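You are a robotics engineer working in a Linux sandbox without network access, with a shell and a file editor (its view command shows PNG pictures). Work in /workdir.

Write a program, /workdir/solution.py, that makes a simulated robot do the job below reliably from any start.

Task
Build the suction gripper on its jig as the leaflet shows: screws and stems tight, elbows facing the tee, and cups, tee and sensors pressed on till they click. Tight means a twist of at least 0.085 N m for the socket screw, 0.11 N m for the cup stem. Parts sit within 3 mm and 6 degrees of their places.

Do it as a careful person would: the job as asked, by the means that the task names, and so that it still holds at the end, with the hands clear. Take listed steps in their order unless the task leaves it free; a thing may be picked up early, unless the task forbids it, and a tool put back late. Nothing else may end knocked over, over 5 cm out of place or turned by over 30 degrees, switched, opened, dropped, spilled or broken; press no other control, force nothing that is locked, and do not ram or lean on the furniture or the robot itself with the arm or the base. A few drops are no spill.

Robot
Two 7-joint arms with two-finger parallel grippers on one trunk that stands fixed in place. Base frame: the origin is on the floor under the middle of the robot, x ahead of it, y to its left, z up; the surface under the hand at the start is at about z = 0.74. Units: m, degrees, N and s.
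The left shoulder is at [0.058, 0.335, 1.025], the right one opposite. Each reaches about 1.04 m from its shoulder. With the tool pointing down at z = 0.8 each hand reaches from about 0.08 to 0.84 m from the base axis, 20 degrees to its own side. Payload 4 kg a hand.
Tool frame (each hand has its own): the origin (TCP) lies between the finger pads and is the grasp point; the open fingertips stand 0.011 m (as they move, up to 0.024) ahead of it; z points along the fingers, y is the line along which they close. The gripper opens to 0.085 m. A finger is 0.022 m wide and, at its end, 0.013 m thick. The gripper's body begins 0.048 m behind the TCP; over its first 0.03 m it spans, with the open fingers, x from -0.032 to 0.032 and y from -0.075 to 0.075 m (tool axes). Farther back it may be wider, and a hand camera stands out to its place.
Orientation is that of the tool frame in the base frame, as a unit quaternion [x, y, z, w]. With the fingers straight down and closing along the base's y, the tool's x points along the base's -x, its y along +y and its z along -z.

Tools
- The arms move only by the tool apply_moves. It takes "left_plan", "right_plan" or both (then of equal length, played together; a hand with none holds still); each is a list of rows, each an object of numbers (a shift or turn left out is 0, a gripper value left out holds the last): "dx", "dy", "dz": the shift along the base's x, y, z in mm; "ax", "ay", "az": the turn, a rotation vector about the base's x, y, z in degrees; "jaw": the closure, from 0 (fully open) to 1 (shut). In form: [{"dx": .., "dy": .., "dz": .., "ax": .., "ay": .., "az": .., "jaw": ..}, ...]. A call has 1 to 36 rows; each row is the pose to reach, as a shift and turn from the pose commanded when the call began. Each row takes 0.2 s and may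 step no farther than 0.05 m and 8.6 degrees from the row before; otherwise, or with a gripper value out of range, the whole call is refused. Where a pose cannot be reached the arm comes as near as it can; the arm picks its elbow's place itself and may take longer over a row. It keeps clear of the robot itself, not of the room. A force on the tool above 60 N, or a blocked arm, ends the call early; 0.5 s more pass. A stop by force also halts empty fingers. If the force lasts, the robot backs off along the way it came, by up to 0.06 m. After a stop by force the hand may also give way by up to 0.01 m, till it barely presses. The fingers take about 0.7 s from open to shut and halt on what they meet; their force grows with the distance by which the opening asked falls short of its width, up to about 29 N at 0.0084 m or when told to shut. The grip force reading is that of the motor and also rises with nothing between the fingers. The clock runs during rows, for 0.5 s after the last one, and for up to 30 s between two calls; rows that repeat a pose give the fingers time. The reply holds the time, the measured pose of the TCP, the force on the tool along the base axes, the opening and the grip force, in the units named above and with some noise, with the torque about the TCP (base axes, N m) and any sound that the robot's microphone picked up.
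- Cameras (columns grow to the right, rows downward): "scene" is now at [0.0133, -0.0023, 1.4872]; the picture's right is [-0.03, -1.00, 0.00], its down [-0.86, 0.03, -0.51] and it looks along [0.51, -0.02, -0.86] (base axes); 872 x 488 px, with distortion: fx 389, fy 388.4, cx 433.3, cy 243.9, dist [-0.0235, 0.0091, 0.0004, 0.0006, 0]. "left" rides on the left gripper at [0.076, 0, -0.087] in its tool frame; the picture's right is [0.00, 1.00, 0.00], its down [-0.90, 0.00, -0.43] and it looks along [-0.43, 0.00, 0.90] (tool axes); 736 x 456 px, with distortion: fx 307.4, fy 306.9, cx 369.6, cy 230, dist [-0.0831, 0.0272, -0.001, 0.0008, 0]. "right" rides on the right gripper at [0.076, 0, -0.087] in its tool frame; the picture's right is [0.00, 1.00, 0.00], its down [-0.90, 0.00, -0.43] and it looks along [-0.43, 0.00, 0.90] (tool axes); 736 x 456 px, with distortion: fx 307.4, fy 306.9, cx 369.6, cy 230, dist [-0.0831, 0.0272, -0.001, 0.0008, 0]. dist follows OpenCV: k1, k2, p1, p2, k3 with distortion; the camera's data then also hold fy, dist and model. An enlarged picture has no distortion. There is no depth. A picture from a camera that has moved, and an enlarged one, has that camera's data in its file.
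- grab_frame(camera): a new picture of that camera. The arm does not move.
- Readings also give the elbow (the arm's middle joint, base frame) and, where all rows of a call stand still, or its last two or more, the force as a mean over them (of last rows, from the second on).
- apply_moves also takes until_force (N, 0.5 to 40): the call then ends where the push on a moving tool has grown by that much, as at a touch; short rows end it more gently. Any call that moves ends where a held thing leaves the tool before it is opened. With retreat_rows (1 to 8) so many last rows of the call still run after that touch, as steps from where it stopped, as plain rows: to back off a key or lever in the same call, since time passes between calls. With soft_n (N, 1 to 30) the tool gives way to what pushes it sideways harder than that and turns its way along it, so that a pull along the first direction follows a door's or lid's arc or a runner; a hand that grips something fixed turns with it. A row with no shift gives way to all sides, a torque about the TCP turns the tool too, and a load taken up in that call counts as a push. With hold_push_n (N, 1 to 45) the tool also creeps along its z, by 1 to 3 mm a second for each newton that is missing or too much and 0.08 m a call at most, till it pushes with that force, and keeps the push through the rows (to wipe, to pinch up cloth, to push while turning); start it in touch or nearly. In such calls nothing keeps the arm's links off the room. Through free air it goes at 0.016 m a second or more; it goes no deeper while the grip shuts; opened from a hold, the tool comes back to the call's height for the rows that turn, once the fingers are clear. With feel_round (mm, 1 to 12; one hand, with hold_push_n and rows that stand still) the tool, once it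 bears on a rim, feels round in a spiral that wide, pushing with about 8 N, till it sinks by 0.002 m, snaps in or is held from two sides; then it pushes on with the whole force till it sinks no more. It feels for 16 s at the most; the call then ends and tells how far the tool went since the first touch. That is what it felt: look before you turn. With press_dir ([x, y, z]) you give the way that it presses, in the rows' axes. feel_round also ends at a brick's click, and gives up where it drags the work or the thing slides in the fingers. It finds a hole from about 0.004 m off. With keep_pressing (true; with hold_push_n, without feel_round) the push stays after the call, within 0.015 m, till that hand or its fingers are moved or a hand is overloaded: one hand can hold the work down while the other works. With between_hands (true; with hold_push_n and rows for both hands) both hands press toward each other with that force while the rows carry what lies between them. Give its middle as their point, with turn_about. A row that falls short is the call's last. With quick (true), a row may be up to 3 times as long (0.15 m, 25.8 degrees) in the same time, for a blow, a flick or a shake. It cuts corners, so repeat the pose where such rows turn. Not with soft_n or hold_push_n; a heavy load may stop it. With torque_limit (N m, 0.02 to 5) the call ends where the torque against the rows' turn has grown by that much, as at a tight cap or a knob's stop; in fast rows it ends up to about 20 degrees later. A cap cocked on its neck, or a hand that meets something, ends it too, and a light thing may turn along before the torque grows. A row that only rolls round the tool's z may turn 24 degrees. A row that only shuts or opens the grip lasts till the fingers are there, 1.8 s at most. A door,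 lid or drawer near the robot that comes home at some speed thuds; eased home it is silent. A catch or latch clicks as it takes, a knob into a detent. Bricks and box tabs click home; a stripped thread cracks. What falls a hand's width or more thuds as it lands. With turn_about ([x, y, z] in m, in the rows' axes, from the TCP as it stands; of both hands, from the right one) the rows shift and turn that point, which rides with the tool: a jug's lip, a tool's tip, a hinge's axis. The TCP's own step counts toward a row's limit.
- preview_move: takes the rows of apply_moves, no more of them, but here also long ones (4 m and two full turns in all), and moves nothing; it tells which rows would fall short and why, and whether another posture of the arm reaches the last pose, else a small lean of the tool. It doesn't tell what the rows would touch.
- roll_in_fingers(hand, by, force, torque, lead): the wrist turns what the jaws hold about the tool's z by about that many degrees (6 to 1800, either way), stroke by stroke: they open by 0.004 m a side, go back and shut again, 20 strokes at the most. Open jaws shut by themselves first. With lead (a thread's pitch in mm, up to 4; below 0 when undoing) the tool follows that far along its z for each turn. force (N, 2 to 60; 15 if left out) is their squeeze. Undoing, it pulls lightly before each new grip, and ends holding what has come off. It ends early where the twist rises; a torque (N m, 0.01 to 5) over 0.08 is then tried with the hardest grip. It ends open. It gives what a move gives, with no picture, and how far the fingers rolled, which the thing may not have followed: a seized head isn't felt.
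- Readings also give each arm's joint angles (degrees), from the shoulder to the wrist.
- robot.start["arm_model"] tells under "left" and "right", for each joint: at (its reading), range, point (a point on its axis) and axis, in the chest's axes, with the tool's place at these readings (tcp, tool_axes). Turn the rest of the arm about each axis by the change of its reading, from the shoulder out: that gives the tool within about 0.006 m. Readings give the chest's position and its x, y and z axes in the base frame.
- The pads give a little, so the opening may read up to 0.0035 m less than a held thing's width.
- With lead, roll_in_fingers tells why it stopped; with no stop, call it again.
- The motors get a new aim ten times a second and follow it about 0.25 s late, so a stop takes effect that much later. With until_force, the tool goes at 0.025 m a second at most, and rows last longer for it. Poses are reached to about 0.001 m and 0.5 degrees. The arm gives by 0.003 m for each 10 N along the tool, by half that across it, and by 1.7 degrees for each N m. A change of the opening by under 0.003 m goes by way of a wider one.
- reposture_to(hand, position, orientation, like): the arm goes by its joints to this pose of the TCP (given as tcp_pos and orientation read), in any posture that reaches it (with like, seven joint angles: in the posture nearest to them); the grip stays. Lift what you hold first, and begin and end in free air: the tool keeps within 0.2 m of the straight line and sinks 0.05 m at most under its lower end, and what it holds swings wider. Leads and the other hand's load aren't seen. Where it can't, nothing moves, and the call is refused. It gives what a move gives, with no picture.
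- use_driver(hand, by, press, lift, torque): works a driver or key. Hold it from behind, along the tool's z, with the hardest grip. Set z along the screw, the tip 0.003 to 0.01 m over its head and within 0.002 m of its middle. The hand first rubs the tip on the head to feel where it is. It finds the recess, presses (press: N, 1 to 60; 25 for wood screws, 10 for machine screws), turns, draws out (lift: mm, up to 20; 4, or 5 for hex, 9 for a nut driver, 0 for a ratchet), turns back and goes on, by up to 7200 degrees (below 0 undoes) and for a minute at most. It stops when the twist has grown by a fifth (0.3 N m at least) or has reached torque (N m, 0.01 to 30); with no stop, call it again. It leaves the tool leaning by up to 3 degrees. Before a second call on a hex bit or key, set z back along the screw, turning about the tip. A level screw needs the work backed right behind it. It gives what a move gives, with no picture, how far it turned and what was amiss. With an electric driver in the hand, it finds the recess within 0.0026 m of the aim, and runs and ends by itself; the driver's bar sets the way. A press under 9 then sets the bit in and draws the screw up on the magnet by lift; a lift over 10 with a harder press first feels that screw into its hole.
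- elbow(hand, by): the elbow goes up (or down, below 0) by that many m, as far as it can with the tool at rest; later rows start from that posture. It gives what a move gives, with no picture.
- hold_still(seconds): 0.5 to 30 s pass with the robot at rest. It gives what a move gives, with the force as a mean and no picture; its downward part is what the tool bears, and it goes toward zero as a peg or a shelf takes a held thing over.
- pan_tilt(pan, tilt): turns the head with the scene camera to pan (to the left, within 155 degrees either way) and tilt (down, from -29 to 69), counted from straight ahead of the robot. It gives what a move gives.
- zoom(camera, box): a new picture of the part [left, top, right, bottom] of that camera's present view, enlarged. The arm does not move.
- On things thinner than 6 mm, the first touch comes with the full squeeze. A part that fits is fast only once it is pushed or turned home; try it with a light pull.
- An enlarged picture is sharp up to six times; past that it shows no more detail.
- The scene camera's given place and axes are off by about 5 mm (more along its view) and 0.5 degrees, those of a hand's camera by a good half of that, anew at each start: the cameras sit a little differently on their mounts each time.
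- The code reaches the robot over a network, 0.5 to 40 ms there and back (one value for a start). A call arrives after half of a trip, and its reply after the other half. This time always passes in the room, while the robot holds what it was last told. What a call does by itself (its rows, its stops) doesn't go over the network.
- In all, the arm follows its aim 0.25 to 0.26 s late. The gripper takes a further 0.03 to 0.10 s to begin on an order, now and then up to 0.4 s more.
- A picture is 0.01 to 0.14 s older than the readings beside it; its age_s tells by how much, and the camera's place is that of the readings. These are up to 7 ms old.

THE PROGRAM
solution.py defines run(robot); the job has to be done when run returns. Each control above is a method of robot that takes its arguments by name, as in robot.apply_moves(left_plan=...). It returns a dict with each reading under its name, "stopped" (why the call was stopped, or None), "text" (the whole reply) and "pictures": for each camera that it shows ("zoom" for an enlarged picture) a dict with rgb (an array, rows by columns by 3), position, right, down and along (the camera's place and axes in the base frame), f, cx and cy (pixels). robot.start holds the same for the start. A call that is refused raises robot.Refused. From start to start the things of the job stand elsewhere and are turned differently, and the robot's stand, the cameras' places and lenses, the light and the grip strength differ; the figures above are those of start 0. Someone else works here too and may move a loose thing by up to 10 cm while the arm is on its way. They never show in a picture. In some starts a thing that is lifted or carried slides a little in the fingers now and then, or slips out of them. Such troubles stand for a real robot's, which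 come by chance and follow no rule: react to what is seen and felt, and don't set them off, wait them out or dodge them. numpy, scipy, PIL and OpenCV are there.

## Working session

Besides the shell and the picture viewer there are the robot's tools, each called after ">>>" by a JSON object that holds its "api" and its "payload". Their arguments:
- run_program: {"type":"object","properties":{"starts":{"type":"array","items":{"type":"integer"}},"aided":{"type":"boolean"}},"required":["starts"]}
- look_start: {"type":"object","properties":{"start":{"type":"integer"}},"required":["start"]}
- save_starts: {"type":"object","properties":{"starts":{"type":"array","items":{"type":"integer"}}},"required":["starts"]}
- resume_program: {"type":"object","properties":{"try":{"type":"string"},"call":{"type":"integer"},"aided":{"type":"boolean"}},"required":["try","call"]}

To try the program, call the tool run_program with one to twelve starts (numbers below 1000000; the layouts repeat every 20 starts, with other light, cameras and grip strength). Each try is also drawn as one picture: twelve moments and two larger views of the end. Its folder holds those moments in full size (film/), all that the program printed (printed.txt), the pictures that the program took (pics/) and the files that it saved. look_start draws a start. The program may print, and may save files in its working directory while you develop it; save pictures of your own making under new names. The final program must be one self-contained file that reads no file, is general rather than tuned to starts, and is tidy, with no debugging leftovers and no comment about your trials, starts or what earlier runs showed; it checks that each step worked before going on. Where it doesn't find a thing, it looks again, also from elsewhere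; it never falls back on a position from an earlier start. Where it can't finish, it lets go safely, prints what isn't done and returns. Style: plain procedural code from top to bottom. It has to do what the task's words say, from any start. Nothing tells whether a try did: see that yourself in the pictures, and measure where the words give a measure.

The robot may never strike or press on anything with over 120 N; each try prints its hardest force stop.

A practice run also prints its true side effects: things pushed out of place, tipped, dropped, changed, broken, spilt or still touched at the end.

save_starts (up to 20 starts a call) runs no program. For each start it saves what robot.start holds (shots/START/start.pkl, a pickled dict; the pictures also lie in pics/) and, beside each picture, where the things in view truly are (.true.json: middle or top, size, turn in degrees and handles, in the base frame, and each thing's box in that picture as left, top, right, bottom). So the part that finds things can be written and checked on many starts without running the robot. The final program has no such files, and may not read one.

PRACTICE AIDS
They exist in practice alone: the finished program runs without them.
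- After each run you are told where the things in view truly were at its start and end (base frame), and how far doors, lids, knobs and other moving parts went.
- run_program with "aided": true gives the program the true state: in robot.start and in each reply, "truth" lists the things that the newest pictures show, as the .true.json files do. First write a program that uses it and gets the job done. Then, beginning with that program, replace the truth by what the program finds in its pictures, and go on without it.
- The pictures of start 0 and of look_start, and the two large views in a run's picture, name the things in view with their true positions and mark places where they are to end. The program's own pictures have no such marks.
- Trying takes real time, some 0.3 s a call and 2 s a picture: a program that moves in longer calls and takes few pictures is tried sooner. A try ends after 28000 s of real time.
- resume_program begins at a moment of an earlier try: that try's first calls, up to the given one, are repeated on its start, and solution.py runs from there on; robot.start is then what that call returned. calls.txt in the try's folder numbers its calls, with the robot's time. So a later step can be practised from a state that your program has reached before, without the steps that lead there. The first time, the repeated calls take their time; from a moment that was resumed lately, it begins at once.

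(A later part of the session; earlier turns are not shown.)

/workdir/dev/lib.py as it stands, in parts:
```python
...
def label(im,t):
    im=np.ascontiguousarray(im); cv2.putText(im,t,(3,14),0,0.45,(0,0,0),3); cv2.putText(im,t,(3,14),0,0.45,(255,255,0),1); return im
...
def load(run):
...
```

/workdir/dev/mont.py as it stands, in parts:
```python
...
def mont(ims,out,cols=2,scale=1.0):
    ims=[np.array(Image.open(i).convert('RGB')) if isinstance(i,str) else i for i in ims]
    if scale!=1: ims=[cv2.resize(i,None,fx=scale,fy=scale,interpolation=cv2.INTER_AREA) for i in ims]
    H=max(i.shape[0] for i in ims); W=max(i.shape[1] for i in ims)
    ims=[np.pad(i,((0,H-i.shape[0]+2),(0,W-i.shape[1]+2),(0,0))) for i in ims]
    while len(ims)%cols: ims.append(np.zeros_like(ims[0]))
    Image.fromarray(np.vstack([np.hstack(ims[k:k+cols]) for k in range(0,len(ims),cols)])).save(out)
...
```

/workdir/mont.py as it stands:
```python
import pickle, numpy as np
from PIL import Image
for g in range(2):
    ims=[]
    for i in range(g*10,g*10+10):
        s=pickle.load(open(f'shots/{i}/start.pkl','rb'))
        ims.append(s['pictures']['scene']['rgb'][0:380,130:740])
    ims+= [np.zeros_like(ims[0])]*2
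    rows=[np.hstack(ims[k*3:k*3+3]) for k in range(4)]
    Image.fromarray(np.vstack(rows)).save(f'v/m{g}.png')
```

```bash
cd /workdir && cat src/h_building.py; cat dev/lib.py dev/ev.py dev/sl.sh dev/ed.py
```

```text
# ---------------------------------------------------------------- building in

def sight_assembly(picture, name, screen):
    """Finds in a hand's picture what the part goes on. Gives the assembly's pose as seen there, or None."""
    names = ["jig"] if name in ("block", "bar") else BUILT
    base = STATE["assembly"]
    shape = placed(joined(*(BODIES[other] for other in names)), inv(base))
    if names is BUILT:
        screen = joined(screen, BODIES["jig"])
    else:
        screen = joined(screen, *(BODIES[other] for other in BUILT))
    turns = np.arange(-4.5, 4.6, 0.75) if names is BUILT else [0]
    guess, _ = best_match(picture, shape, [nudged(base, turn=(0, 0, a)) for a in turns], grid(3, 1), 1, screen)
    seen, share = fitted([picture], shape, guess, (2, 2, 0.4, 0.1, 0.1, 1), screen, 1.5)
    if share < 0.35:
        return None
    if names is not BUILT:
        seen = seen @ pose(yaw=-turn_between(base, seen)[2])
    note_assembly(seen)
    return seen


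def view_of(hand, name):
    """A picture of the part's place on the assembly."""
    part = PARTS[kind_of(name)]
    return photo(hand, seat_of(name, part.entry - part.seat)[:3, 3], 210 if name in ("block", "bar") else 130)


def push_down(depth, force):
    hand = LOAD["hand"]
    glide(hand, nudged(AIMS[hand][0], (0, 0, -depth)), step=1.2, until_force=force)


def is_fast(hand):
    """Tries the held part with a light pull."""
    start = AIMS[hand][0]
    for _ in range(7):
        play(hand, [row((0, 0, 0.9))] * 3)
        if reading(hand, "mean force")[2] < -1.8:
            glide(hand, start)
            return True
    return False


def press_till_click(hand):
    most = 0.7 * float(reading(hand, "gripper_force"))
    for force in np.linspace(8, most, 5):
        if STATE["clicked"] or not holding():
            break
        play(hand, [row()] * 5, hold_push_n=force)
    return STATE["clicked"] or (holding() and is_fast(hand))


def about(hand, point):
    return ((point - AIMS[hand][0][:3, 3]) / 1000).tolist()


def start_thread(hand):
    """Gives the held part its first turn under a light push, and tells whether the thread has caught."""
    start = AIMS[hand][0]
    angle = np.clip((160 - SIDE[hand] * reading(hand, "joint angles")[6]) / 0.9, 60, 295)
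    play(hand, [row(turn=(0, 0, -angle * part)) for part in np.linspace(0, 1, 37)[1:]],
         hold_push_n=4, turn_about=about(hand, load_pose()[:3, 3]))
    if holding() and is_fast(hand):
        return True
    follow(hand, route(AIMS[hand][0], nudged(start, (0, 0, 14)), spin=-turn_between(start, AIMS[hand][0])[2] % 360))
    return False


def insert():
    """Brings the held part to its seat and puts it in: home, clicked, or with its thread caught."""
    name, hand = LOAD["name"], LOAD["hand"]
    kind = kind_of(name)
    part = PARTS[kind]
    depth = part.entry - part.seat
    turn = placing(hand, name, LOAD["pose"], LOAD["width"])

    def tool_over(assembly, height):
        return seat_of(name, depth + height, assembly) @ pose(yaw=turn) @ inv(LOAD["pose"])

    if turn is None or not carry(tool_over(None, 9)):
        return False
    STATE["clicked"] = False
    for attempt in range(7):
        if not holding():
            return False
        picture = view_of(hand, name)
        measure_load(picture)
        assembly = sight_assembly(picture, name, load_screen(picture))
        if lean(LOAD["pose"]) < 150:
            return False
        entry = seat_of(name, depth, assembly)
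        glide(hand, tool_over(assembly, 3))
        push_down(depth + 5, 4 if kind == "cup" else 5)
        sunk = entry[2, 3] - load_pose()[2, 3]
        if sunk < -1.5:
            for key in ("pose", "prior"):
                LOAD[key] = nudged(LOAD[key], (0, 0, -sunk))
        elif sunk < part.inside and attempt >= 2 and holding():
            play(hand, [row()] * 3, hold_push_n=6 if kind == "cup" else 9, feel_round=3)
        elif 3 < sunk < depth - 1.5 and kind not in THREADS and holding():
            push_down(depth + 2 - sunk, 8)
        if not holding():
            return False
        if entry[2, 3] - load_pose()[2, 3] >= part.inside:
            if start_thread(hand) if kind in THREADS else press_till_click(hand) if kind in CLICKING else True:
                return True
        start = AIMS[hand][0]
        glide(hand, nudged(start, (0, 0, entry[2, 3] + 9 - load_pose()[2, 3])), step=4)
        glide(hand, tool_over(assembly, 9))
    return False


def rolling(angle):
    """Rows that roll a tool that points down, counter-clockwise as seen from above."""
    count = int(abs(angle) / 24) + 1
    return [row(turn=(0, 0, angle * part)) for part in np.arange(1, count + 1) / count]


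def run_down(hand, name):
    """Turns a part down its thread in long strokes, with a grip so light that it slips at the end.

    At a screw the fingertips keep just over the dowels, and so lose its head shortly before it is home.
    """
    kind, width = kind_of(name), top_width(name)
    height = TABLE + (94.2 if kind == "screw" else PARTS[kind].entry + PARTS[kind].grip - 3)
    set_opening(hand, width + 8)
    glide(hand, downward(*seat_of(name)[:2, 3], height + tip(width), tool_yaw(tool(hand))))
    for _ in range(THREADS[kind].strokes):
        back = rolling(np.clip(SIDE[hand] * reading(hand, "joint angles")[6] + 150, 10, 320))
        play(hand, back + [dict(back[-1], jaw=jaw(width - 6))])
        if opening(hand) < width - 3:
            break
        stroke = rolling(-300)
        play(hand, stroke + [dict(stroke[-1], jaw=jaw(width + 8))])
    set_opening(hand, width + 8)
    glide(hand, nudged(AIMS[hand][0], (0, 0, 4)))
    play(hand, rolling(SIDE[hand] * reading(hand, "joint angles")[6]))


def twist(hand, axis):
    """The twist in N m with which the gripped part resists being tightened."""
    lever = np.array(about(hand, axis))
    return (reading(hand, "ft_torque") - np.cross(lever, reading(hand, "wrist_force")))[2]


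def surely_over(twists, least):
    """Tells whether the last few noisy readings show a twist over the least one."""
    return any(np.mean(twists[-count:]) > least + 0.065 / np.sqrt(count) for count in range(1, len(twists) + 1))


def tighten(hand, name):
    """Tightens a screw by its head or a stem by its hexagon, and tells whether the twist was reached.

    The screw is held off the middle of the pads and turned in short strokes, as the dowels stand beside it.
    """
    kind, seat = kind_of(name), seat_of(name)
    width, spare, height, aside, sweep, pace = (9, 7, 14.8, 7, 52, 5) if kind == "screw" else (18, 10, 14.5, 0, 100, 3)
    facing = wrapped(heading(seat[:3, 0]) - tool_yaw(tool(hand)), 180) + tool_yaw(tool(hand))
    level = downward(*seat[:2, 3], seat[2, 3] + height + tip(width), facing)
    level = level @ pose(x=aside * np.sign(level[:3, 0] @ (seat[:3, 3] - STATE["assembly"][:3, 3])))
    centre = pose(*seat[:3, 3])
    set_opening(hand, width + spare)
    glide(hand, at_height(centre @ pose(yaw=sweep / 2) @ inv(centre) @ level, tool(hand)[2, 3]))
    for stroke in range(40):
        left = sweep - 7 * (stroke % 3)
        glide(hand, centre @ pose(yaw=left - sweep / 2) @ inv(centre) @ level, step=6)
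        if not close_on(hand, width):
            break
        reply = play(hand, [row(turn=(0, 0, -angle)) for angle in np.linspace(0, left, left // pace + 1)[1:]],
                     turn_about=about(hand, seat[:3, 3]), torque_limit=THREADS[kind].tight)
        twists = []
        while reply["stopped"] and turn_between(level, tool(hand))[2] > -sweep / 2 and len(twists) < 50:
            play(hand, [row(turn=(0, 0, -2.5))], turn_about=about(hand, seat[:3, 3]))
            twists.append(twist(hand, seat[:3, 3]))
            if surely_over(twists, THREADS[kind].tight):
                return True
        set_opening(hand, width + spare)
    return False


def seen_on_assembly(picture, name):
    """The part's pose at or over its seat, as a hand's picture shows it; None if it does not."""
    kind = kind_of(name)
    own = placed(fingers(picture["opening"]), picture["tool"])
    assembly = sight_assembly(picture, name, joined(own, placed(SHAPES[kind], seat_of(name))))
    if assembly is None:
        return None
    seat = seat_of(name, 0, assembly)
    screen = hiding(picture, seat[:3, 3], [name])
    lifts = np.arange(-1, PARTS[kind].entry - PARTS[kind].seat + 2)
    span = 0 if kind in ROUND else 30 if kind in ("stem", "elbow") else 6
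    turns = np.linspace(-span, span, 1 + 2 * int(span * size_of(kind) / 200))
    frame, score = best_match(picture, SHAPES[kind], [nudged(seat, turn=(0, 0, a)) for a in turns],
                              np.outer(lifts, (0, 0, 1)), 1, screen)
    play_room = 2 if name in ("block", "bar") else 0.3
    frame, share = fitted([picture], SHAPES[kind], frame, (play_room, play_room, 1, 0.5, 0.5, 4), screen, 1.5 + play_room)
    return frame if score > 0.25 and share > 0.5 else None


def is_home(name, frame):
    return frame is not None and frame[2, 3] < seat_of(name)[2, 3] + 2.5


def inspect(hand, name, views):
    """The part's pose at or over its seat, or None. Looks from so many other sides too till it is seen home."""
    frame = seen_on_assembly(view_of(hand, name), name)
    for hand, goal in itertools.islice(viewpoints(seat_of(name, size_of(kind_of(name)) / 2)[:3, 3]), views):
        if is_home(name, frame):
            break
        travel(hand, goal, WIDE)
        seen = seen_on_assembly(view_of(hand, name), name)
        frame = frame if seen is None else seen
    return frame


def build_in(name):
    """Fetches a part from wherever it is and builds it in. Tells whether it sits in its place."""
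    kind = kind_of(name)
    last = BODIES[name]["centre"] if name in THINGS else THINGS["jig"][:3, 3]
    for _ in range(16):
        if name not in THINGS and not (search(name, last) or search(name, last)):
            return False
        last, grip = BODIES[name]["centre"], choose_grip(name)
        if grip is None:
            forget(name)
        if grip is None or not pick(name, grip):
            continue
        done = (grip.use == "build in" or (grip.use == "hand over" and hand_over())) and insert()
        hand = LOAD["hand"]
        last = np.array([*load_pose()[:2, 3], TABLE + 20])
        if not done and holding():
            set_down()
            continue
        if done and kind in THREADS:
            run_down(hand, name)
            if not tighten(hand, name):
                FLAWS.append(f"{name} could not be shown to be tight")
        if done or norm((last - seat_of(name)[:3, 3])[:2]) < 25:
            withdraw(hand, LOAD["width"] + 9 if kind != "stem" else 28)
            frame = inspect(hand, name, 3 if done else 1)
            if is_home(name, frame) and (done or kind not in (*THREADS, *CLICKING)):
                BUILT.append(name)
                note_assembly(frame if name in ("block", "bar") else STATE["assembly"])
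                return True
            if frame is not None:
                put(name, frame)
    return False
import sys,pickle,glob,json,time
sys.path.insert(0,'/workdir/dev')
from mont import mont
for _f in sorted(glob.glob('/workdir/src/[a-z]_*.py')): exec(compile(open(_f).read(),_f,'exec'))
np.set_printoptions(suppress=True,precision=2,linewidth=170)
def oldpic(entry):
    import fit as F
    q=F.corr(entry); c=np.eye(4); c[:3,:3]=np.stack([q['right'],q['down'],q['along']],1); c[:3,3]=q['position']*1000
    return dict(rgb=q['rgb'],camera=c,f=q['f'],centre=np.array([q['cx'],q['cy']]))
def overlay(pic,shape,frame,screen=NOTHING,im=None,col=(255,0,255),crop=None,size=None):
    im=pic['rgb'].copy() if im is None else im
    e=outline(shape,frame,pic['camera'][:3,3],screen,1500); px=drawn(pic,e,frame)[0] if len(e) else np.zeros((0,2))
    k=1;o=np.zeros(2)
    if crop:
        c=project(pic,carried(frame,shape['corners'])); m=(c.min(0)+c.max(0))/2; half=np.ptp(c,axis=0).max()/2*crop; k=size/2/half; o=m-half
        im=cv2.warpAffine(im,np.array([[k,0,-o[0]*k],[0,k,-o[1]*k]]),(size,size),flags=cv2.INTER_CUBIC)
    for u,v in (px-o)*k:
        if abs(u)<5000 and abs(v)<5000: cv2.circle(im,(int(round(u*16)),int(round(v*16))),14,col,-1,cv2.LINE_AA,4)
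    return im
def label(im,t):
    im=np.ascontiguousarray(im); cv2.putText(im,t,(3,14),0,0.45,(0,0,0),3); cv2.putText(im,t,(3,14),0,0.45,(255,255,0),1); return im
def desc(T): return '(%.1f %.1f %.1f) yaw %.1f lean %.1f'%(*T[:3,3],heading(T[:3,0]),lean(T))
def load(run):
    run=sorted(glob.glob('/workdir/runs/'+run) or glob.glob('/workdir/runs/'+run+'*'))[0] if not run.startswith('/') else run
    out=[]
    with open(run+'/pics.pkl','rb') as f:
        while True:
            try: q=pickle.load(f)
            except EOFError: break
            q['rgb']=cv2.imdecode(q.pop('png'),1); out.append(q)
    return out
class FakeRobot:
    class Refused(Exception): pass
    start={'arm_model':pickle.load(open('/workdir/runs/016_start0/arm.pkl','rb')),'chest position':[0.0006,0.0002,1.0254],'pictures':pickle.load(open('/workdir/shots/0/start.pkl','rb'))['pictures']}
STATE['robot']=FakeRobot()
def restore(p):
    THINGS.clear();BODIES.clear();LOAD.clear();BUILT[:]=p['built'];LOAD.update(p['load'])
    for n,T in p['things'].items(): put(n,T)
    STATE['assembly']=p['assembly'];STATE['reading']=p['reading'];MOUNTS[p['source']]=p['mount']
    if 'jig' in THINGS: STATE["views"] = [THINGS["jig"][:3, 3] + (55, y, 0) for y in (-270, 0, 270)]
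# per-run evaluation from the aided log
import sys,re,glob
for run in sorted(glob.glob('/workdir/runs/'+sys.argv[1]+'*'),key=lambda r:int(r.split('start')[-1])):
    L=open(run+'/out.txt').read().splitlines(); out=[]; name=None; y0=None; t0=0; ev=[]
    def flush(t):
        if name: out.append('%s:%d%s'%(name.replace(' ','')[:2]+name[-1]*name[-1].isdigit(),t-t0,'['+','.join(ev)+']' if ev else ''))
    t=0
    for l in L:
        try: t=float(l[:6])
        except ValueError: pass
        m=re.search(r'> build_in #\d+ (.*)',l)
        if m: flush(t); name=m.group(1).strip(); t0=t; ev=[]; n=0
        if '< askew' in l and name: flush(t); name=None
        m=re.search(r'< askew (.*) = (\S+)',l)
        if m: out.append('ask %s=%s'%(m.group(1)[:2],m.group(2)))
        if '< measure_load' in l:
            n+=1; m=re.search(r'TRUE .* y(\S+) t',l); y0=float(m.group(1)) if m else None
        if '< insert' in l:
            if n>1: ev.append('%dtries'%n)
            if 'False' in l: ev.append('insF')
            n=0
        for k,v in (('left the tool','LEFT'),('< look.*False','lookF'),('> search','search'),('< examine = False','exF'),('> hand_over','ho'),('< hand_over = False','hoF'),('> set_down','sd'),('tighten = False','TIGHTF'),('choose_grip.*= None','gripNone'),('feel_round','feel'),('start_thread.*False','threadF'),('till_click.*False','clickF'),('seen_on_assembly.*= None','unseen'),('sight_assembly.*= None','noasm'),('thud','thud'),('crack','CRACK'),('blocked|60 N','BLOCK'),('< pick.*False','pickF')):
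            if re.search(k,l):
                m=re.match(v+r'(\d*)$',ev[-1]) if ev else None
                if m: ev[-1]=v+str(int(m.group(1) or 1)+1)
                else: ev.append(v)
        m=re.search(r'< seen_on_assembly \S+ (screw|stem) .*TRUE .* y(\S+) t',l)
        if m and y0 is not None: ev.append('%d°'%((y0-float(m.group(2))+(180 if m.group(1)=='stem' else 0))%360-(180 if m.group(1)=='stem' else 0))); y0=None
    flush(t)
    print(run.split('/')[-1],'%ds'%t,' '.join(out),'|',open(run+'/printed.txt').read().strip().splitlines()[-1][:200])
#!/bin/sh
# compact log: dev/sl.sh RUN [from_t] [to_t]
python3 - "$@" <<'PY'
import sys,re,glob
f=sorted(glob.glob('/workdir/runs/'+sys.argv[1]) or glob.glob('/workdir/runs/'+sys.argv[1]+'*'))[0]+'/out.txt'
a=float(sys.argv[2]) if len(sys.argv)>2 else 0; b=float(sys.argv[3]) if len(sys.argv)>3 else 1e9
drop=re.compile(sys.argv[4] if len(sys.argv)>4 else '^$'); tw=[]; t=0
for l in open(f):
    try: t=float(l[:6])
    except ValueError: pass
    if not a<=t<=b or drop.search(l): continue
    if ' twist ' in l[:20]:
        w=l.split(); tw.append('%d'%round(float(w[2])*100)); continue
    if tw: print('        tw',' '.join(tw)); tw=[]
    l=re.sub(r'stopped in row \d+ \(\w+ hand\): ','',l.rstrip()); l=re.sub(r'; the commanded.*| by the amount asked.*','',l)
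    l=re.sub(r'\[(build in|set down|hand over) (\w+) \(.*?\) ',r'[\1 \2 ',l) if '< pick' in l else l
    print(re.sub(' +',' ',l.replace(' l180.0','').replace(' l0.0',''))[:200])
PY
import os; os.chdir('/workdir')
def _f(f): return [ 'src/'+x for x in os.listdir('src') if x.startswith(f+'_')][0] if len(f)==1 else f
def sub(f,a,b):
    f=_f(f); s=open(f).read(); assert s.count(a)>=1,(f,a); open(f,'w').write(s.replace(a,b))
def between(f,a,b,new):
    f=_f(f); s=open(f).read(); i=s.index(a); j=s.index(b,i) if b else len(s); open(f,'w').write(s[:i]+new+s[j:])
```

```bash
cd /workdir && ls runs/ | tail -8; ls runs/021_start2 runs/021_start2/film; python3 dev/ev.py 021; nproc; free -g
```

```text
017_start8
017_start9
018_start0
019_start0
020_start0
021_start1
021_start2
021_start3
runs/021_start2:
calls.txt
film
film.png
out.txt
pics
pics.pkl
printed.txt
solution.py

runs/021_start2/film:
00_0s.png
01_59s.png
02_105s.png
03_150s.png
04_217s.png
05_308s.png
06_380s.png
07_531s.png
08_734s.png
09_923s.png
10_1082s.png
11_1216s.png
021_start1 1893s bl:54 do1:32 do2:21 ba:22 sc1:121[210°] sc2:125[2tries,205°] st1:90[-8°] st2:88[-9°] el1:79[lookF,pickF,search] el2:72[search] sp1:40 sp2:38 cu1:22 cu2:23 te:44 se1:61[noasm,2tries,unseen] se2:920[unseen4,search,exF9,search,exF9] | RuntimeError: dev time cap
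021_start2 1216s bl:55 do1:36 do2:22 ba:33[3tries] sc1:175[2tries,202°] sc2:120[LEFT,205°] st1:90[-8°] st2:84[-8°] el1:84[sd] el2:33 sp1:25 sp2:24 cu1:138[lookF,pickF,search,sd] cu2:93[lookF,pickF,search,exF] te:33 se1:62[noasm,unseen2] se2:50[2tries] ask ba=-1.60 ask ba=0.24 ask el=0.83 ask el=1.52 | The gripper is built.
021_start3 1897s bl:55 do1:32 do2:186[LEFT,insF,unseen2,search,exF3,ho] ba:41[2tries] sc1:1563[unseen,194°,search,exF15,search,exF3,lookF,pickF,search,exF,sd,LEFT,exF,search,exF18,search,exF] | RuntimeError: dev time cap
2
               total        used        free      shared  buff/cache   available
Mem:               3           0           3           0           0           3
Swap:              0           0           0
```

```bash
cd /workdir && dev/sl.sh 021_start2 0 2000 'fit |^ *[0-9.]+ +!|sight_ass' | cut -c1-170 | tail -150
```

```text
 739.4 > insert #391
 745.2 < carry (411.2 46.8 906.8 y-0.9) = True
 745.2 < measure_load pic45 = None (0.6 -6.8 25.1 y90.3 l179.9) prior (-0.2 -6.8 24.8 y90.0) TRUE [0.9, 0.3, 0.1] y-91.0 t0
 753.0 < push_down 35.50 5 = None foot (411.2 55.2 841.0 y-91.0 l0.1)
 753.0 < insert = True
 754.9 < seen_on_assembly pic46 elbow 2 = (412.4 55.4 842.8 y-90.4) seat (412.5 55.4 842.5 y-91.3) TRUE [-1.3, -0.6, 0.0] y-90.0 t0
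 754.9 < inspect right elbow 2 3 = (412.4 55.4 842.8 y-90.4)
 754.9 < build_in = True
 754.9 > build_in #398 spacer 1
 754.9 < choose_grip spacer 1 = [build in right (287.3 -119.1 765.8 y74.8) 15.84 14]
 763.2 < look right spacer 1 = True (289.3 -118.0 740.0 y-0.5) TRUE [-1.3, -1.0, 0.0] y-4.0 t0
 768.6 < pick spacer 1 [build in right 15.84 14] = True
 768.6 > insert #407
 771.9 < carry (410.0 -54.5 907.8 y88.7) = True
 771.9 < measure_load pic48 = None (-0.8 -0.1 25.8 y75.0 l179.7) prior (-0.1 0.0 25.8 y75.0) TRUE [-0.9, 0.3, -1.0] y10.0 t0
 777.8 < push_down 22.50 5 = None foot (409.1 -55.9 855.5 y14.2 l0.2)
 777.8 < insert = True
 779.9 < seen_on_assembly pic49 spacer 1 = (409.1 -54.7 855.5 y89.6 l0.1) seat (409.3 -54.7 855.5 y89.6) TRUE [-0.3, -1.3, -0.5] y11.0 t0
 779.9 < inspect right spacer 1 3 = (409.1 -54.7 855.5 y89.6 l0.1)
 779.9 < build_in = True
 779.9 > build_in #414 spacer 2
 779.9 < choose_grip spacer 2 = [build in right (517.6 -247.0 765.8 y15.0) 15.84 14]
 786.4 < look right spacer 2 = True (520.2 -246.9 740.0 y-0.3) TRUE [-1.2, 0.9, 0.0] y171.0 t0
 791.8 < pick spacer 2 [build in right 15.84 14] = True
 791.8 > insert #423
 796.9 < carry (410.1 55.3 907.6 y89.6) = True
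 796.9 < measure_load pic51 = None (-0.5 -0.0 25.6 y15.0) prior (-0.0 0.0 25.6 y15.0) TRUE [0.3, 0.9, -1.5] y-114.0 t0
 802.5 < push_down 22.50 5 = None foot (410.8 53.9 853.9 y74.5 l0.2)
 802.5 < insert = True
 804.3 < seen_on_assembly pic52 spacer 2 = (410.8 54.5 855.8 y89.3) seat (410.9 54.5 855.5 y89.3) TRUE [0.1, -0.5, -0.5] y-114.0 t0
 804.3 < inspect right spacer 2 3 = (410.8 54.5 855.8 y89.3)
 804.3 < build_in = True
 804.3 > build_in #430 cup 1
 804.3 < choose_grip cup 1 = [set down left (303.2 -23.7 767.2 y-180.0 l165.0) 21.50 14] 14s
 835.0 < look left cup 1 = False (290.0 -23.7 740.0 y0.0) TRUE [0.0, -0.3, 0.1] y104.0 t0
 836.0 < pick cup 1 [set down left 21.50 14] = False
 836.0 > search #437 cup 1 [290.0, -23.7, 748.9]
 848.7 sightings [pic54] 0.64 (290.0 -23.7 740.0 y0.0)
 848.7 > examine #441 cup 1 [290.0, -23.7, 748.9]
 857.0 sightings [pic55] 0.69 (291.2 -25.0 740.0 y0.0) 0.15 (273.0 -37.8 747.9 y37.0 l80.0)
 857.0 sightings [pic56] 0.77 (291.2 -25.0 740.0 y0.0) 0.18 (290.8 -6.3 747.9 y-95.7 l80.0)
 857.0 < examine = True (291.5 -24.8 740.0 y0.1) TRUE [-1.5, 0.8, 0.1] y104.0 t0 3s
 857.0 < search = True 4s
 857.0 < choose_grip cup 1 = [set down left (304.7 -24.7 767.2 y-179.9 l165.0) 21.50 14] 14s
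 885.3 < look left cup 1 = True (289.8 -24.6 740.0 y0.1) TRUE [0.2, 0.6, 0.1] y104.0 t0
 892.9 < pick cup 1 [set down left 21.50 14] = True
 892.9 > set_down #458
 896.7 < carry (360.2 -200.5 779.5 y-179.8 l170.0) = True
 901.0 > examine #462 cup 1 [348.8, -200.6, 748.0] 30
 919.1 sightings [pic58] 0.70 (350.0 -200.6 740.0 y0.0) 0.24 (368.7 -199.9 747.9 y-175.0 l80.0)
 919.1 sightings [pic59] 0.84 (350.0 -200.6 740.0 y0.0) 0.20 (350.0 -219.4 747.9 y89.8 l80.0)
 919.1 < examine = True (350.2 -200.9 740.0 y0.1) TRUE [-0.2, -0.1, 0.1] y104.0 t0 3s
 919.1 < set_down = True 4s
 919.1 < choose_grip cup 1 = [build in right (350.2 -200.9 767.2 y60.1) 21.50 14]
 927.4 < look right cup 1 = True (349.9 -201.8 740.0 y0.0) TRUE [0.1, 0.8, 0.1] y104.0 t0
 932.9 < pick cup 1 [build in right 21.50 14] = True
 932.9 > insert #480
 936.4 < carry (409.5 -55.5 909.1 y89.3) = True
 936.4 < measure_load pic61 = None (0.3 0.0 27.1 y60.0 l179.9) prior (0.0 0.0 27.1 y60.0) TRUE [0.4, 0.1, -0.5] y134.0 t1
 939.6 < push_down 12.50 4 = None foot (409.4 -54.9 870.9 y29.2 l0.2)
 941.1 < press_till_click right = True
 941.1 < insert = True
 943.0 < seen_on_assembly pic62 cup 1 = (410.6 -54.7 865.6 y90.4) seat (410.7 -54.8 865.5 y90.4) TRUE [-0.7, -1.2, -0.4] y135.0 t0
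 943.0 < inspect right cup 1 3 = (410.6 -54.7 865.6 y90.4)
 943.0 < build_in = True 37s
 943.0 > build_in #488 cup 2
 943.0 < choose_grip cup 2 = [build in left (284.3 -23.6 782.2 y-105.0) 21.48 14]
 960.4 < look left cup 2 = False (284.3 -23.6 755.0 y0.0) TRUE [125.7, -32.4, 110.1] y135.0 t0
 961.5 < pick cup 2 [build in left 21.48 14] = False
 961.5 > search #495 cup 2 [284.3, -23.6, 763.9]
 967.8 sightings [pic64]
 974.4 sightings [pic65 pic66 pic67] 0.33 (510.3 -58.4 747.9 y-85.2 l80.0)
 974.4 > examine #504 cup 2 [511.0, -67.1, 749.4]
 988.6 sightings [pic68]
 988.6 sightings [pic69]
 988.6 < examine = False
 988.6 sightings [pic65 pic66 pic67] 0.53 (613.5 -17.1 740.0 y0.0)
 988.6 > examine #511 cup 2 [613.5, -17.1, 748.9]
1009.9 sightings [pic70] 0.81 (614.8 -17.1 740.0 y0.0) 0.20 (633.6 -17.2 747.9 y179.7 l80.0)
1009.9 sightings [pic71] 0.77 (616.0 -18.4 740.0 y0.0) 0.18 (616.1 0.4 747.9 y-90.5 l80.0)
1009.9 < examine = True (616.0 -17.5 737.9 y-0.0 l1.5) TRUE [0.2, 0.4, 2.2] y-74.0 t0
1009.9 < search = True 5s
1009.9 < choose_grip cup 2 = [build in left (615.4 -17.2 765.0 y-45.0 l178.5) 21.48 14]
1018.1 < look left cup 2 = True (615.2 -17.3 737.9 y-0.1 l1.5) TRUE [1.0, 0.2, 2.2] y-74.0 t0
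1023.4 < pick cup 2 [build in left 21.48 14] = True
1023.4 > insert #529
1027.3 < carry (410.0 55.5 909.6 y-89.6) = True
1027.3 < measure_load pic73 = None (0.1 -0.1 25.7 y-45.0 l177.1) prior (-0.1 0.0 25.6 y-45.0 l177.0) TRUE [0.1, 0.2, 0.8] y-118.0 t1
1030.9 < push_down 12.50 4 = None foot (409.0 54.7 869.2 y-44.7 l0.1)
1032.5 < push_down 5.71 8 = None foot (409.3 55.4 865.6 y-44.7 l0.1)
1034.0 < press_till_click left = True
1034.0 < insert = True
1036.2 < seen_on_assembly pic74 cup 2 = (410.3 55.3 865.5 y90.0 l0.1) seat (410.3 55.3 865.5 y90.1) TRUE [-0.3, -1.3, -0.4] y-118.0 t0
1036.2 < inspect left cup 2 3 = (410.3 55.3 865.5 y90.0 l0.1)
1036.2 < build_in = True 7s
1036.2 > build_in #538 tee
1036.2 < choose_grip tee = [build in left (473.2 196.9 792.4 y77.2) 14.00 14]
1048.2 < look left tee = True (474.7 197.4 747.0 y77.1)
1053.5 < pick tee [build in left 14.00 14] = True
1053.5 > insert #547
1059.5 < carry (410.4 0.4 884.2 y-89.9) = True
1059.5 < measure_load pic76 = None (0.4 -0.1 45.2 y-0.1 l179.8) prior (0.1 0.0 45.2 y-0.0)
1062.7 < push_down 13 5 = None foot (410.2 -1.1 828.0 y-90.1 l0.2)
1067.2 < press_till_click left = True
1067.2 < insert = True
1069.9 < seen_on_assembly pic77 tee = (410.5 0.3 822.6 y89.6 l0.1) seat (410.6 0.2 822.0 y90.0)
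1069.9 < inspect left tee 3 = (410.5 0.3 822.6 y89.6 l0.1)
1069.9 < build_in = True
1069.9 > build_in #557 sensor 1
1069.9 < choose_grip sensor 1 = [build in left (428.9 248.0 805.4 y-12.8) 11.90 14]
1076.2 < look left sensor 1 = True (431.2 247.0 747.0 y-11.5) TRUE [-1.2, -0.0, -0.5] y-103.0 t0
1081.7 < pick sensor 1 [build in left 11.90 14] = True
1081.7 > insert #566
1087.4 < carry (410.5 -86.6 897.7 y-75.0) = True
1087.4 < measure_load pic79 = None (-0.6 -0.1 58.6 y0.2 l179.6) prior (0.2 -0.0 58.7 y-0.0) TRUE [-0.4, -0.3, -0.7] y-166.0 t0
1091.2 < push_down 13 5 = None foot (410.2 -87.8 827.4 y-75.1 l0.3)
1094.2 < press_till_click left = True
1094.2 < insert = True
1096.9 < seen_on_assembly pic80 sensor 1 = (410.7 -87.1 825.3 y88.9 l0.7) seat (410.2 -87.3 822.0 y89.2) TRUE [0.8, 1.3, 1.5] y-166.0 t2
1111.7 < seen_on_assembly pic81 sensor 1 = None seat (410.8 -86.6 822.0 y90.2) TRUE [0.2, 0.6, 1.5] y-166.0 t2
1123.1 < seen_on_assembly pic82 sensor 1 = None seat (411.7 -86.9 822.0 y91.3) TRUE [-0.7, 0.9, 1.5] y-166.0 t2
1132.1 < seen_on_assembly pic83 sensor 1 = (411.4 -86.6 822.0 y90.4 l0.5) seat (411.2 -86.7 822.0 y90.3) TRUE [-0.2, 0.7, 1.5] y-166.0 t2
1132.1 < inspect left sensor 1 3 = (411.4 -86.6 822.0 y90.4 l0.5)
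1132.1 < build_in = True 3s
1132.1 > build_in #588 sensor 2
1132.1 < choose_grip sensor 2 = [build in left (440.9 300.7 805.4 y-12.8) 11.90 14]
1149.0 < look left sensor 2 = True (442.8 300.4 747.0 y-13.0) TRUE [-0.8, -0.4, -0.5] y-103.0 t0
1154.2 < pick sensor 2 [build in left 11.90 14] = True
1154.2 > insert #598
1158.1 < carry (410.2 87.6 897.4 y-89.7) = True
1158.1 < measure_load pic85 = None (-0.3 -0.0 58.3 y0.2 l179.8) prior (0.3 0.0 58.4 y-0.0) TRUE [-0.5, 0.9, -0.4] y-180.0 t0
1161.6 < push_down 13 5 = None foot (409.0 88.5 828.6 y-89.2 l0.2)
1163.8 < measure_load pic86 = None (-0.2 0.1 58.3 y0.3) prior (0.3 0.0 58.4 y-0.0) TRUE [0.6, -0.6, -0.5] y179.0 t2
1167.3 < push_down 13 5 = None foot (412.1 86.4 825.1 y-91.1 l0.2)
1168.8 < push_down 5.05 8 = None foot (412.0 86.5 823.3 y-91.1 l0.1)
1171.8 < press_till_click left = True
1171.8 < insert = True
1174.5 < seen_on_assembly pic87 sensor 2 = (413.9 86.6 820.9 y88.7 l0.1) seat (413.8 86.6 822.0 y88.6) TRUE [-1.8, -1.6, 1.5] y177.0 t3
1174.5 < inspect left sensor 2 3 = (413.9 86.6 820.9 y88.7 l0.1)
1174.5 < build_in = True
1182.3 < seen_on_assembly pic88 bar = (409.1 -0.2 822.1 y88.5 l0.1) seat (409.6 0.8 822.0 y88.6) TRUE [0.4, -0.8, 0.0] y-92.0 t0
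1182.3 < askew bar = -1.60
1195.9 < pinch (409.5 84.8 824.0 y90.1) 44 = None
1202.5 < seen_on_assembly pic89 bar = (410.0 -0.5 821.1 y90.3 l0.1) seat (410.2 0.1 822.0 y88.6) TRUE [-0.2, -1.1, 0.0] y-90.0 t0
1202.5 < askew bar = 0.24
1205.9 < seen_on_assembly pic90 elbow 1 = (410.2 -55.8 842.4 y90.6 l0.1) seat (410.2 -55.7 842.5 y89.7) TRUE [-0.2, -0.1, 0.0] y89.0 t0
1205.9 < askew elbow 1 = 0.83
1210.1 < seen_on_assembly pic91 elbow 2 = (410.6 54.2 842.2 y-88.7) seat (410.6 54.1 842.5 y-90.2) TRUE [-0.5, 0.7, 0.0] y-86.0 t0
1210.1 < askew elbow 2 = 1.52
1216.0 end block dowel 1 dowel 2 bar screw 1 screw 2 stem 1 stem 2 elbow 1 elbow 2 spacer 1 spacer 2 cup 1 cup 2 tee sensor 1 sensor 2
```

View /workdir/runs/021_start2/film.png

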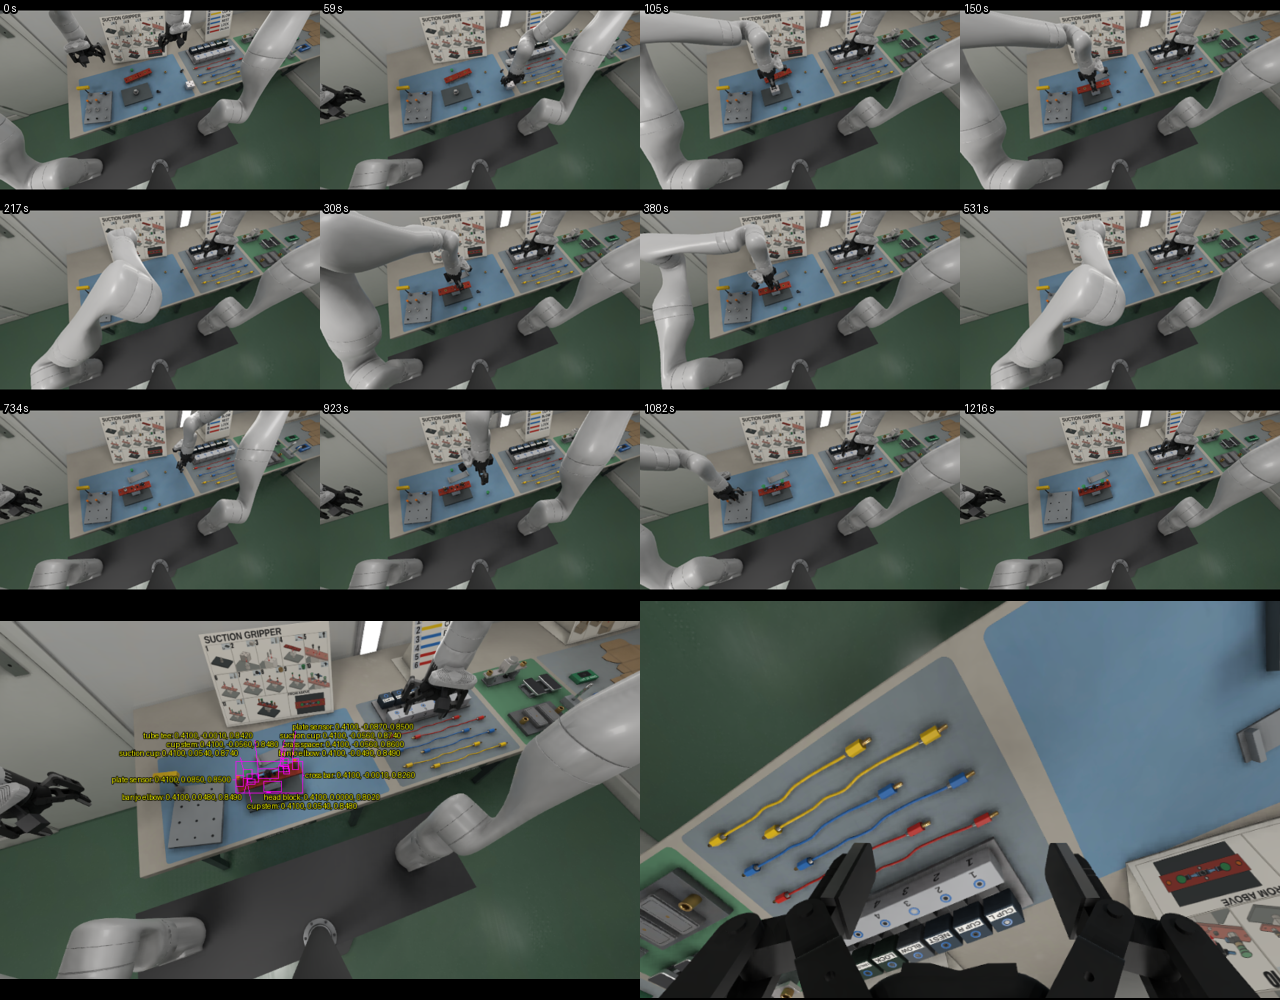

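```bash
cd /workdir && cat runs/021_start2/printed.txt | tail -5; sed -n '560,625p' runs/021_start2/calls.txt | cut -c1-220
```

```text
The gripper is built.
560 1075.3 s apply_moves
561 1076.2 s apply_moves
562 1076.2 s zoom
563 1077.3 s apply_moves
564 1079.2 s apply_moves
565 1080.3 s apply_moves
566 1081.7 s apply_moves
567 1087.4 s apply_moves
568 1087.4 s zoom
569 1088.6 s apply_moves
570 1091.2 s apply_moves
571 1092.7 s apply_moves
572 1094.2 s apply_moves
573 1096.0 s apply_moves
574 1096.9 s apply_moves
575 1097.0 s zoom
576 1098.5 s apply_moves
577 1106.7 s reposture_to
578 1110.8 s reposture_to
579 1111.7 s apply_moves
580 1111.7 s zoom
581 1113.1 s apply_moves
582 1122.2 s reposture_to
583 1123.1 s apply_moves
584 1123.1 s zoom
585 1124.4 s apply_moves
586 1131.2 s reposture_to
587 1132.1 s apply_moves
588 1132.1 s zoom
589 1133.5 s apply_moves
590 1138.0 s reposture_to
591 1146.7 s reposture_to
592 1148.0 s apply_moves
593 1149.0 s apply_moves
594 1149.0 s zoom
595 1150.0 s apply_moves
596 1151.9 s apply_moves
597 1152.8 s apply_moves
598 1154.2 s apply_moves
599 1158.1 s apply_moves
600 1158.1 s zoom
601 1159.5 s apply_moves
602 1161.6 s apply_moves
603 1162.9 s apply_moves
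604 1163.8 s apply_moves
605 1163.8 s zoom
606 1165.0 s apply_moves
607 1167.3 s apply_moves
608 1168.8 s apply_moves
609 1170.3 s apply_moves
610 1171.8 s apply_moves
611 1173.6 s apply_moves
612 1174.5 s apply_moves
613 1174.5 s zoom
614 1176.2 s apply_moves
615 1181.4 s reposture_to
616 1182.3 s apply_moves
617 1182.3 s zoom
618 1183.6 s apply_moves
619 1188.2 s reposture_to
620 1189.3 s apply_moves
621 1192.4 s apply_moves
622 1193.8 s apply_moves
623 1194.8 s apply_moves
624 1195.9 s apply_moves
625 1197.0 s apply_moves
```

```bash
cd /workdir && cat dev/mont.py && cat > /tmp/v.py <<'E'
exec(open('/workdir/dev/lib.py').read())
P=load('021_start2')
ims=[label(P[i]['rgb'].copy(),'%d %s'%(i,P[i]['tag'])) for i in (53,57,60,79,80,81,82,83,87)]
mont(ims,'/tmp/a.png',3,0.7) if False else None
rows=[np.hstack([cv2.resize(x,(552,342)) for x in ims[i:i+3]]) for i in range(0,9,3)]
cv2.imwrite('/tmp/a.png',np.vstack(rows)[...,::-1])
E
python3 /tmp/v.py
```

```text
import sys, numpy as np, cv2
from PIL import Image
def mont(ims,out,cols=2,scale=1.0):
    ims=[np.array(Image.open(i).convert('RGB')) if isinstance(i,str) else i for i in ims]
    if scale!=1: ims=[cv2.resize(i,None,fx=scale,fy=scale,interpolation=cv2.INTER_AREA) for i in ims]
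    H=max(i.shape[0] for i in ims); W=max(i.shape[1] for i in ims)
    ims=[np.pad(i,((0,H-i.shape[0]+2),(0,W-i.shape[1]+2),(0,0))) for i in ims]
    while len(ims)%cols: ims.append(np.zeros_like(ims[0]))
    Image.fromarray(np.vstack([np.hstack(ims[k:k+cols]) for k in range(0,len(ims),cols)])).save(out)
if __name__=='__main__':
    mont(sys.argv[4:],sys.argv[1],int(sys.argv[2]),float(sys.argv[3]))
```

View /tmp/a.png

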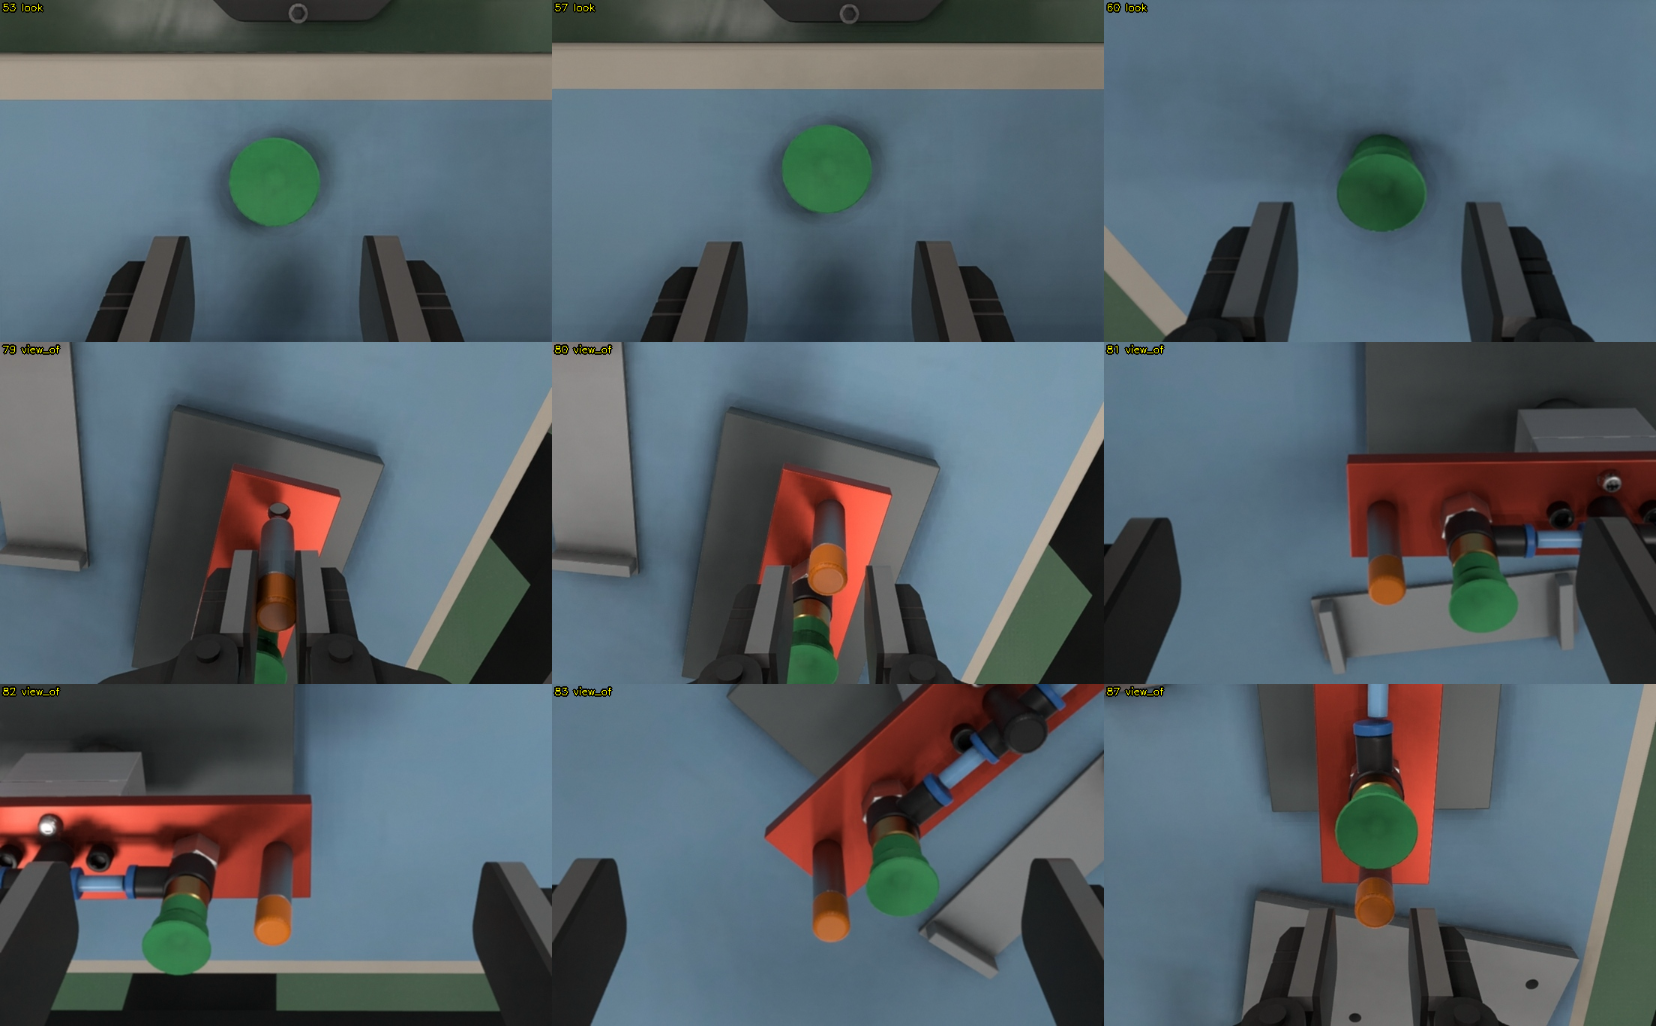

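```bash
cd /workdir && ls runs/014* runs/015* runs/020*; grep -i -n "sensor\|tee" runs/015_start0/printed.txt | cut -c1-260 | head -40; grep -i -n "sensor\|tee" runs/014_start0/printed.txt | cut -c1-260 | head; dev/sl.sh 020_start0 1900 2400 'fit |sight_ass' | grep -i -A14 "build_in.*\(tee\|sensor\)" | cut -c1-190 | head -90
```

```text
runs/014_start0:
calls.txt
film
film.png
log.pkl
out.txt
pics
printed.txt
solution.py

runs/015_start0:
calls.txt
film
film.png
log.pkl
out.txt
pics
printed.txt
solution.py

runs/020_start0:
calls.txt
film
film.png
out.txt
pics
pics.pkl
printed.txt
solution.py
```

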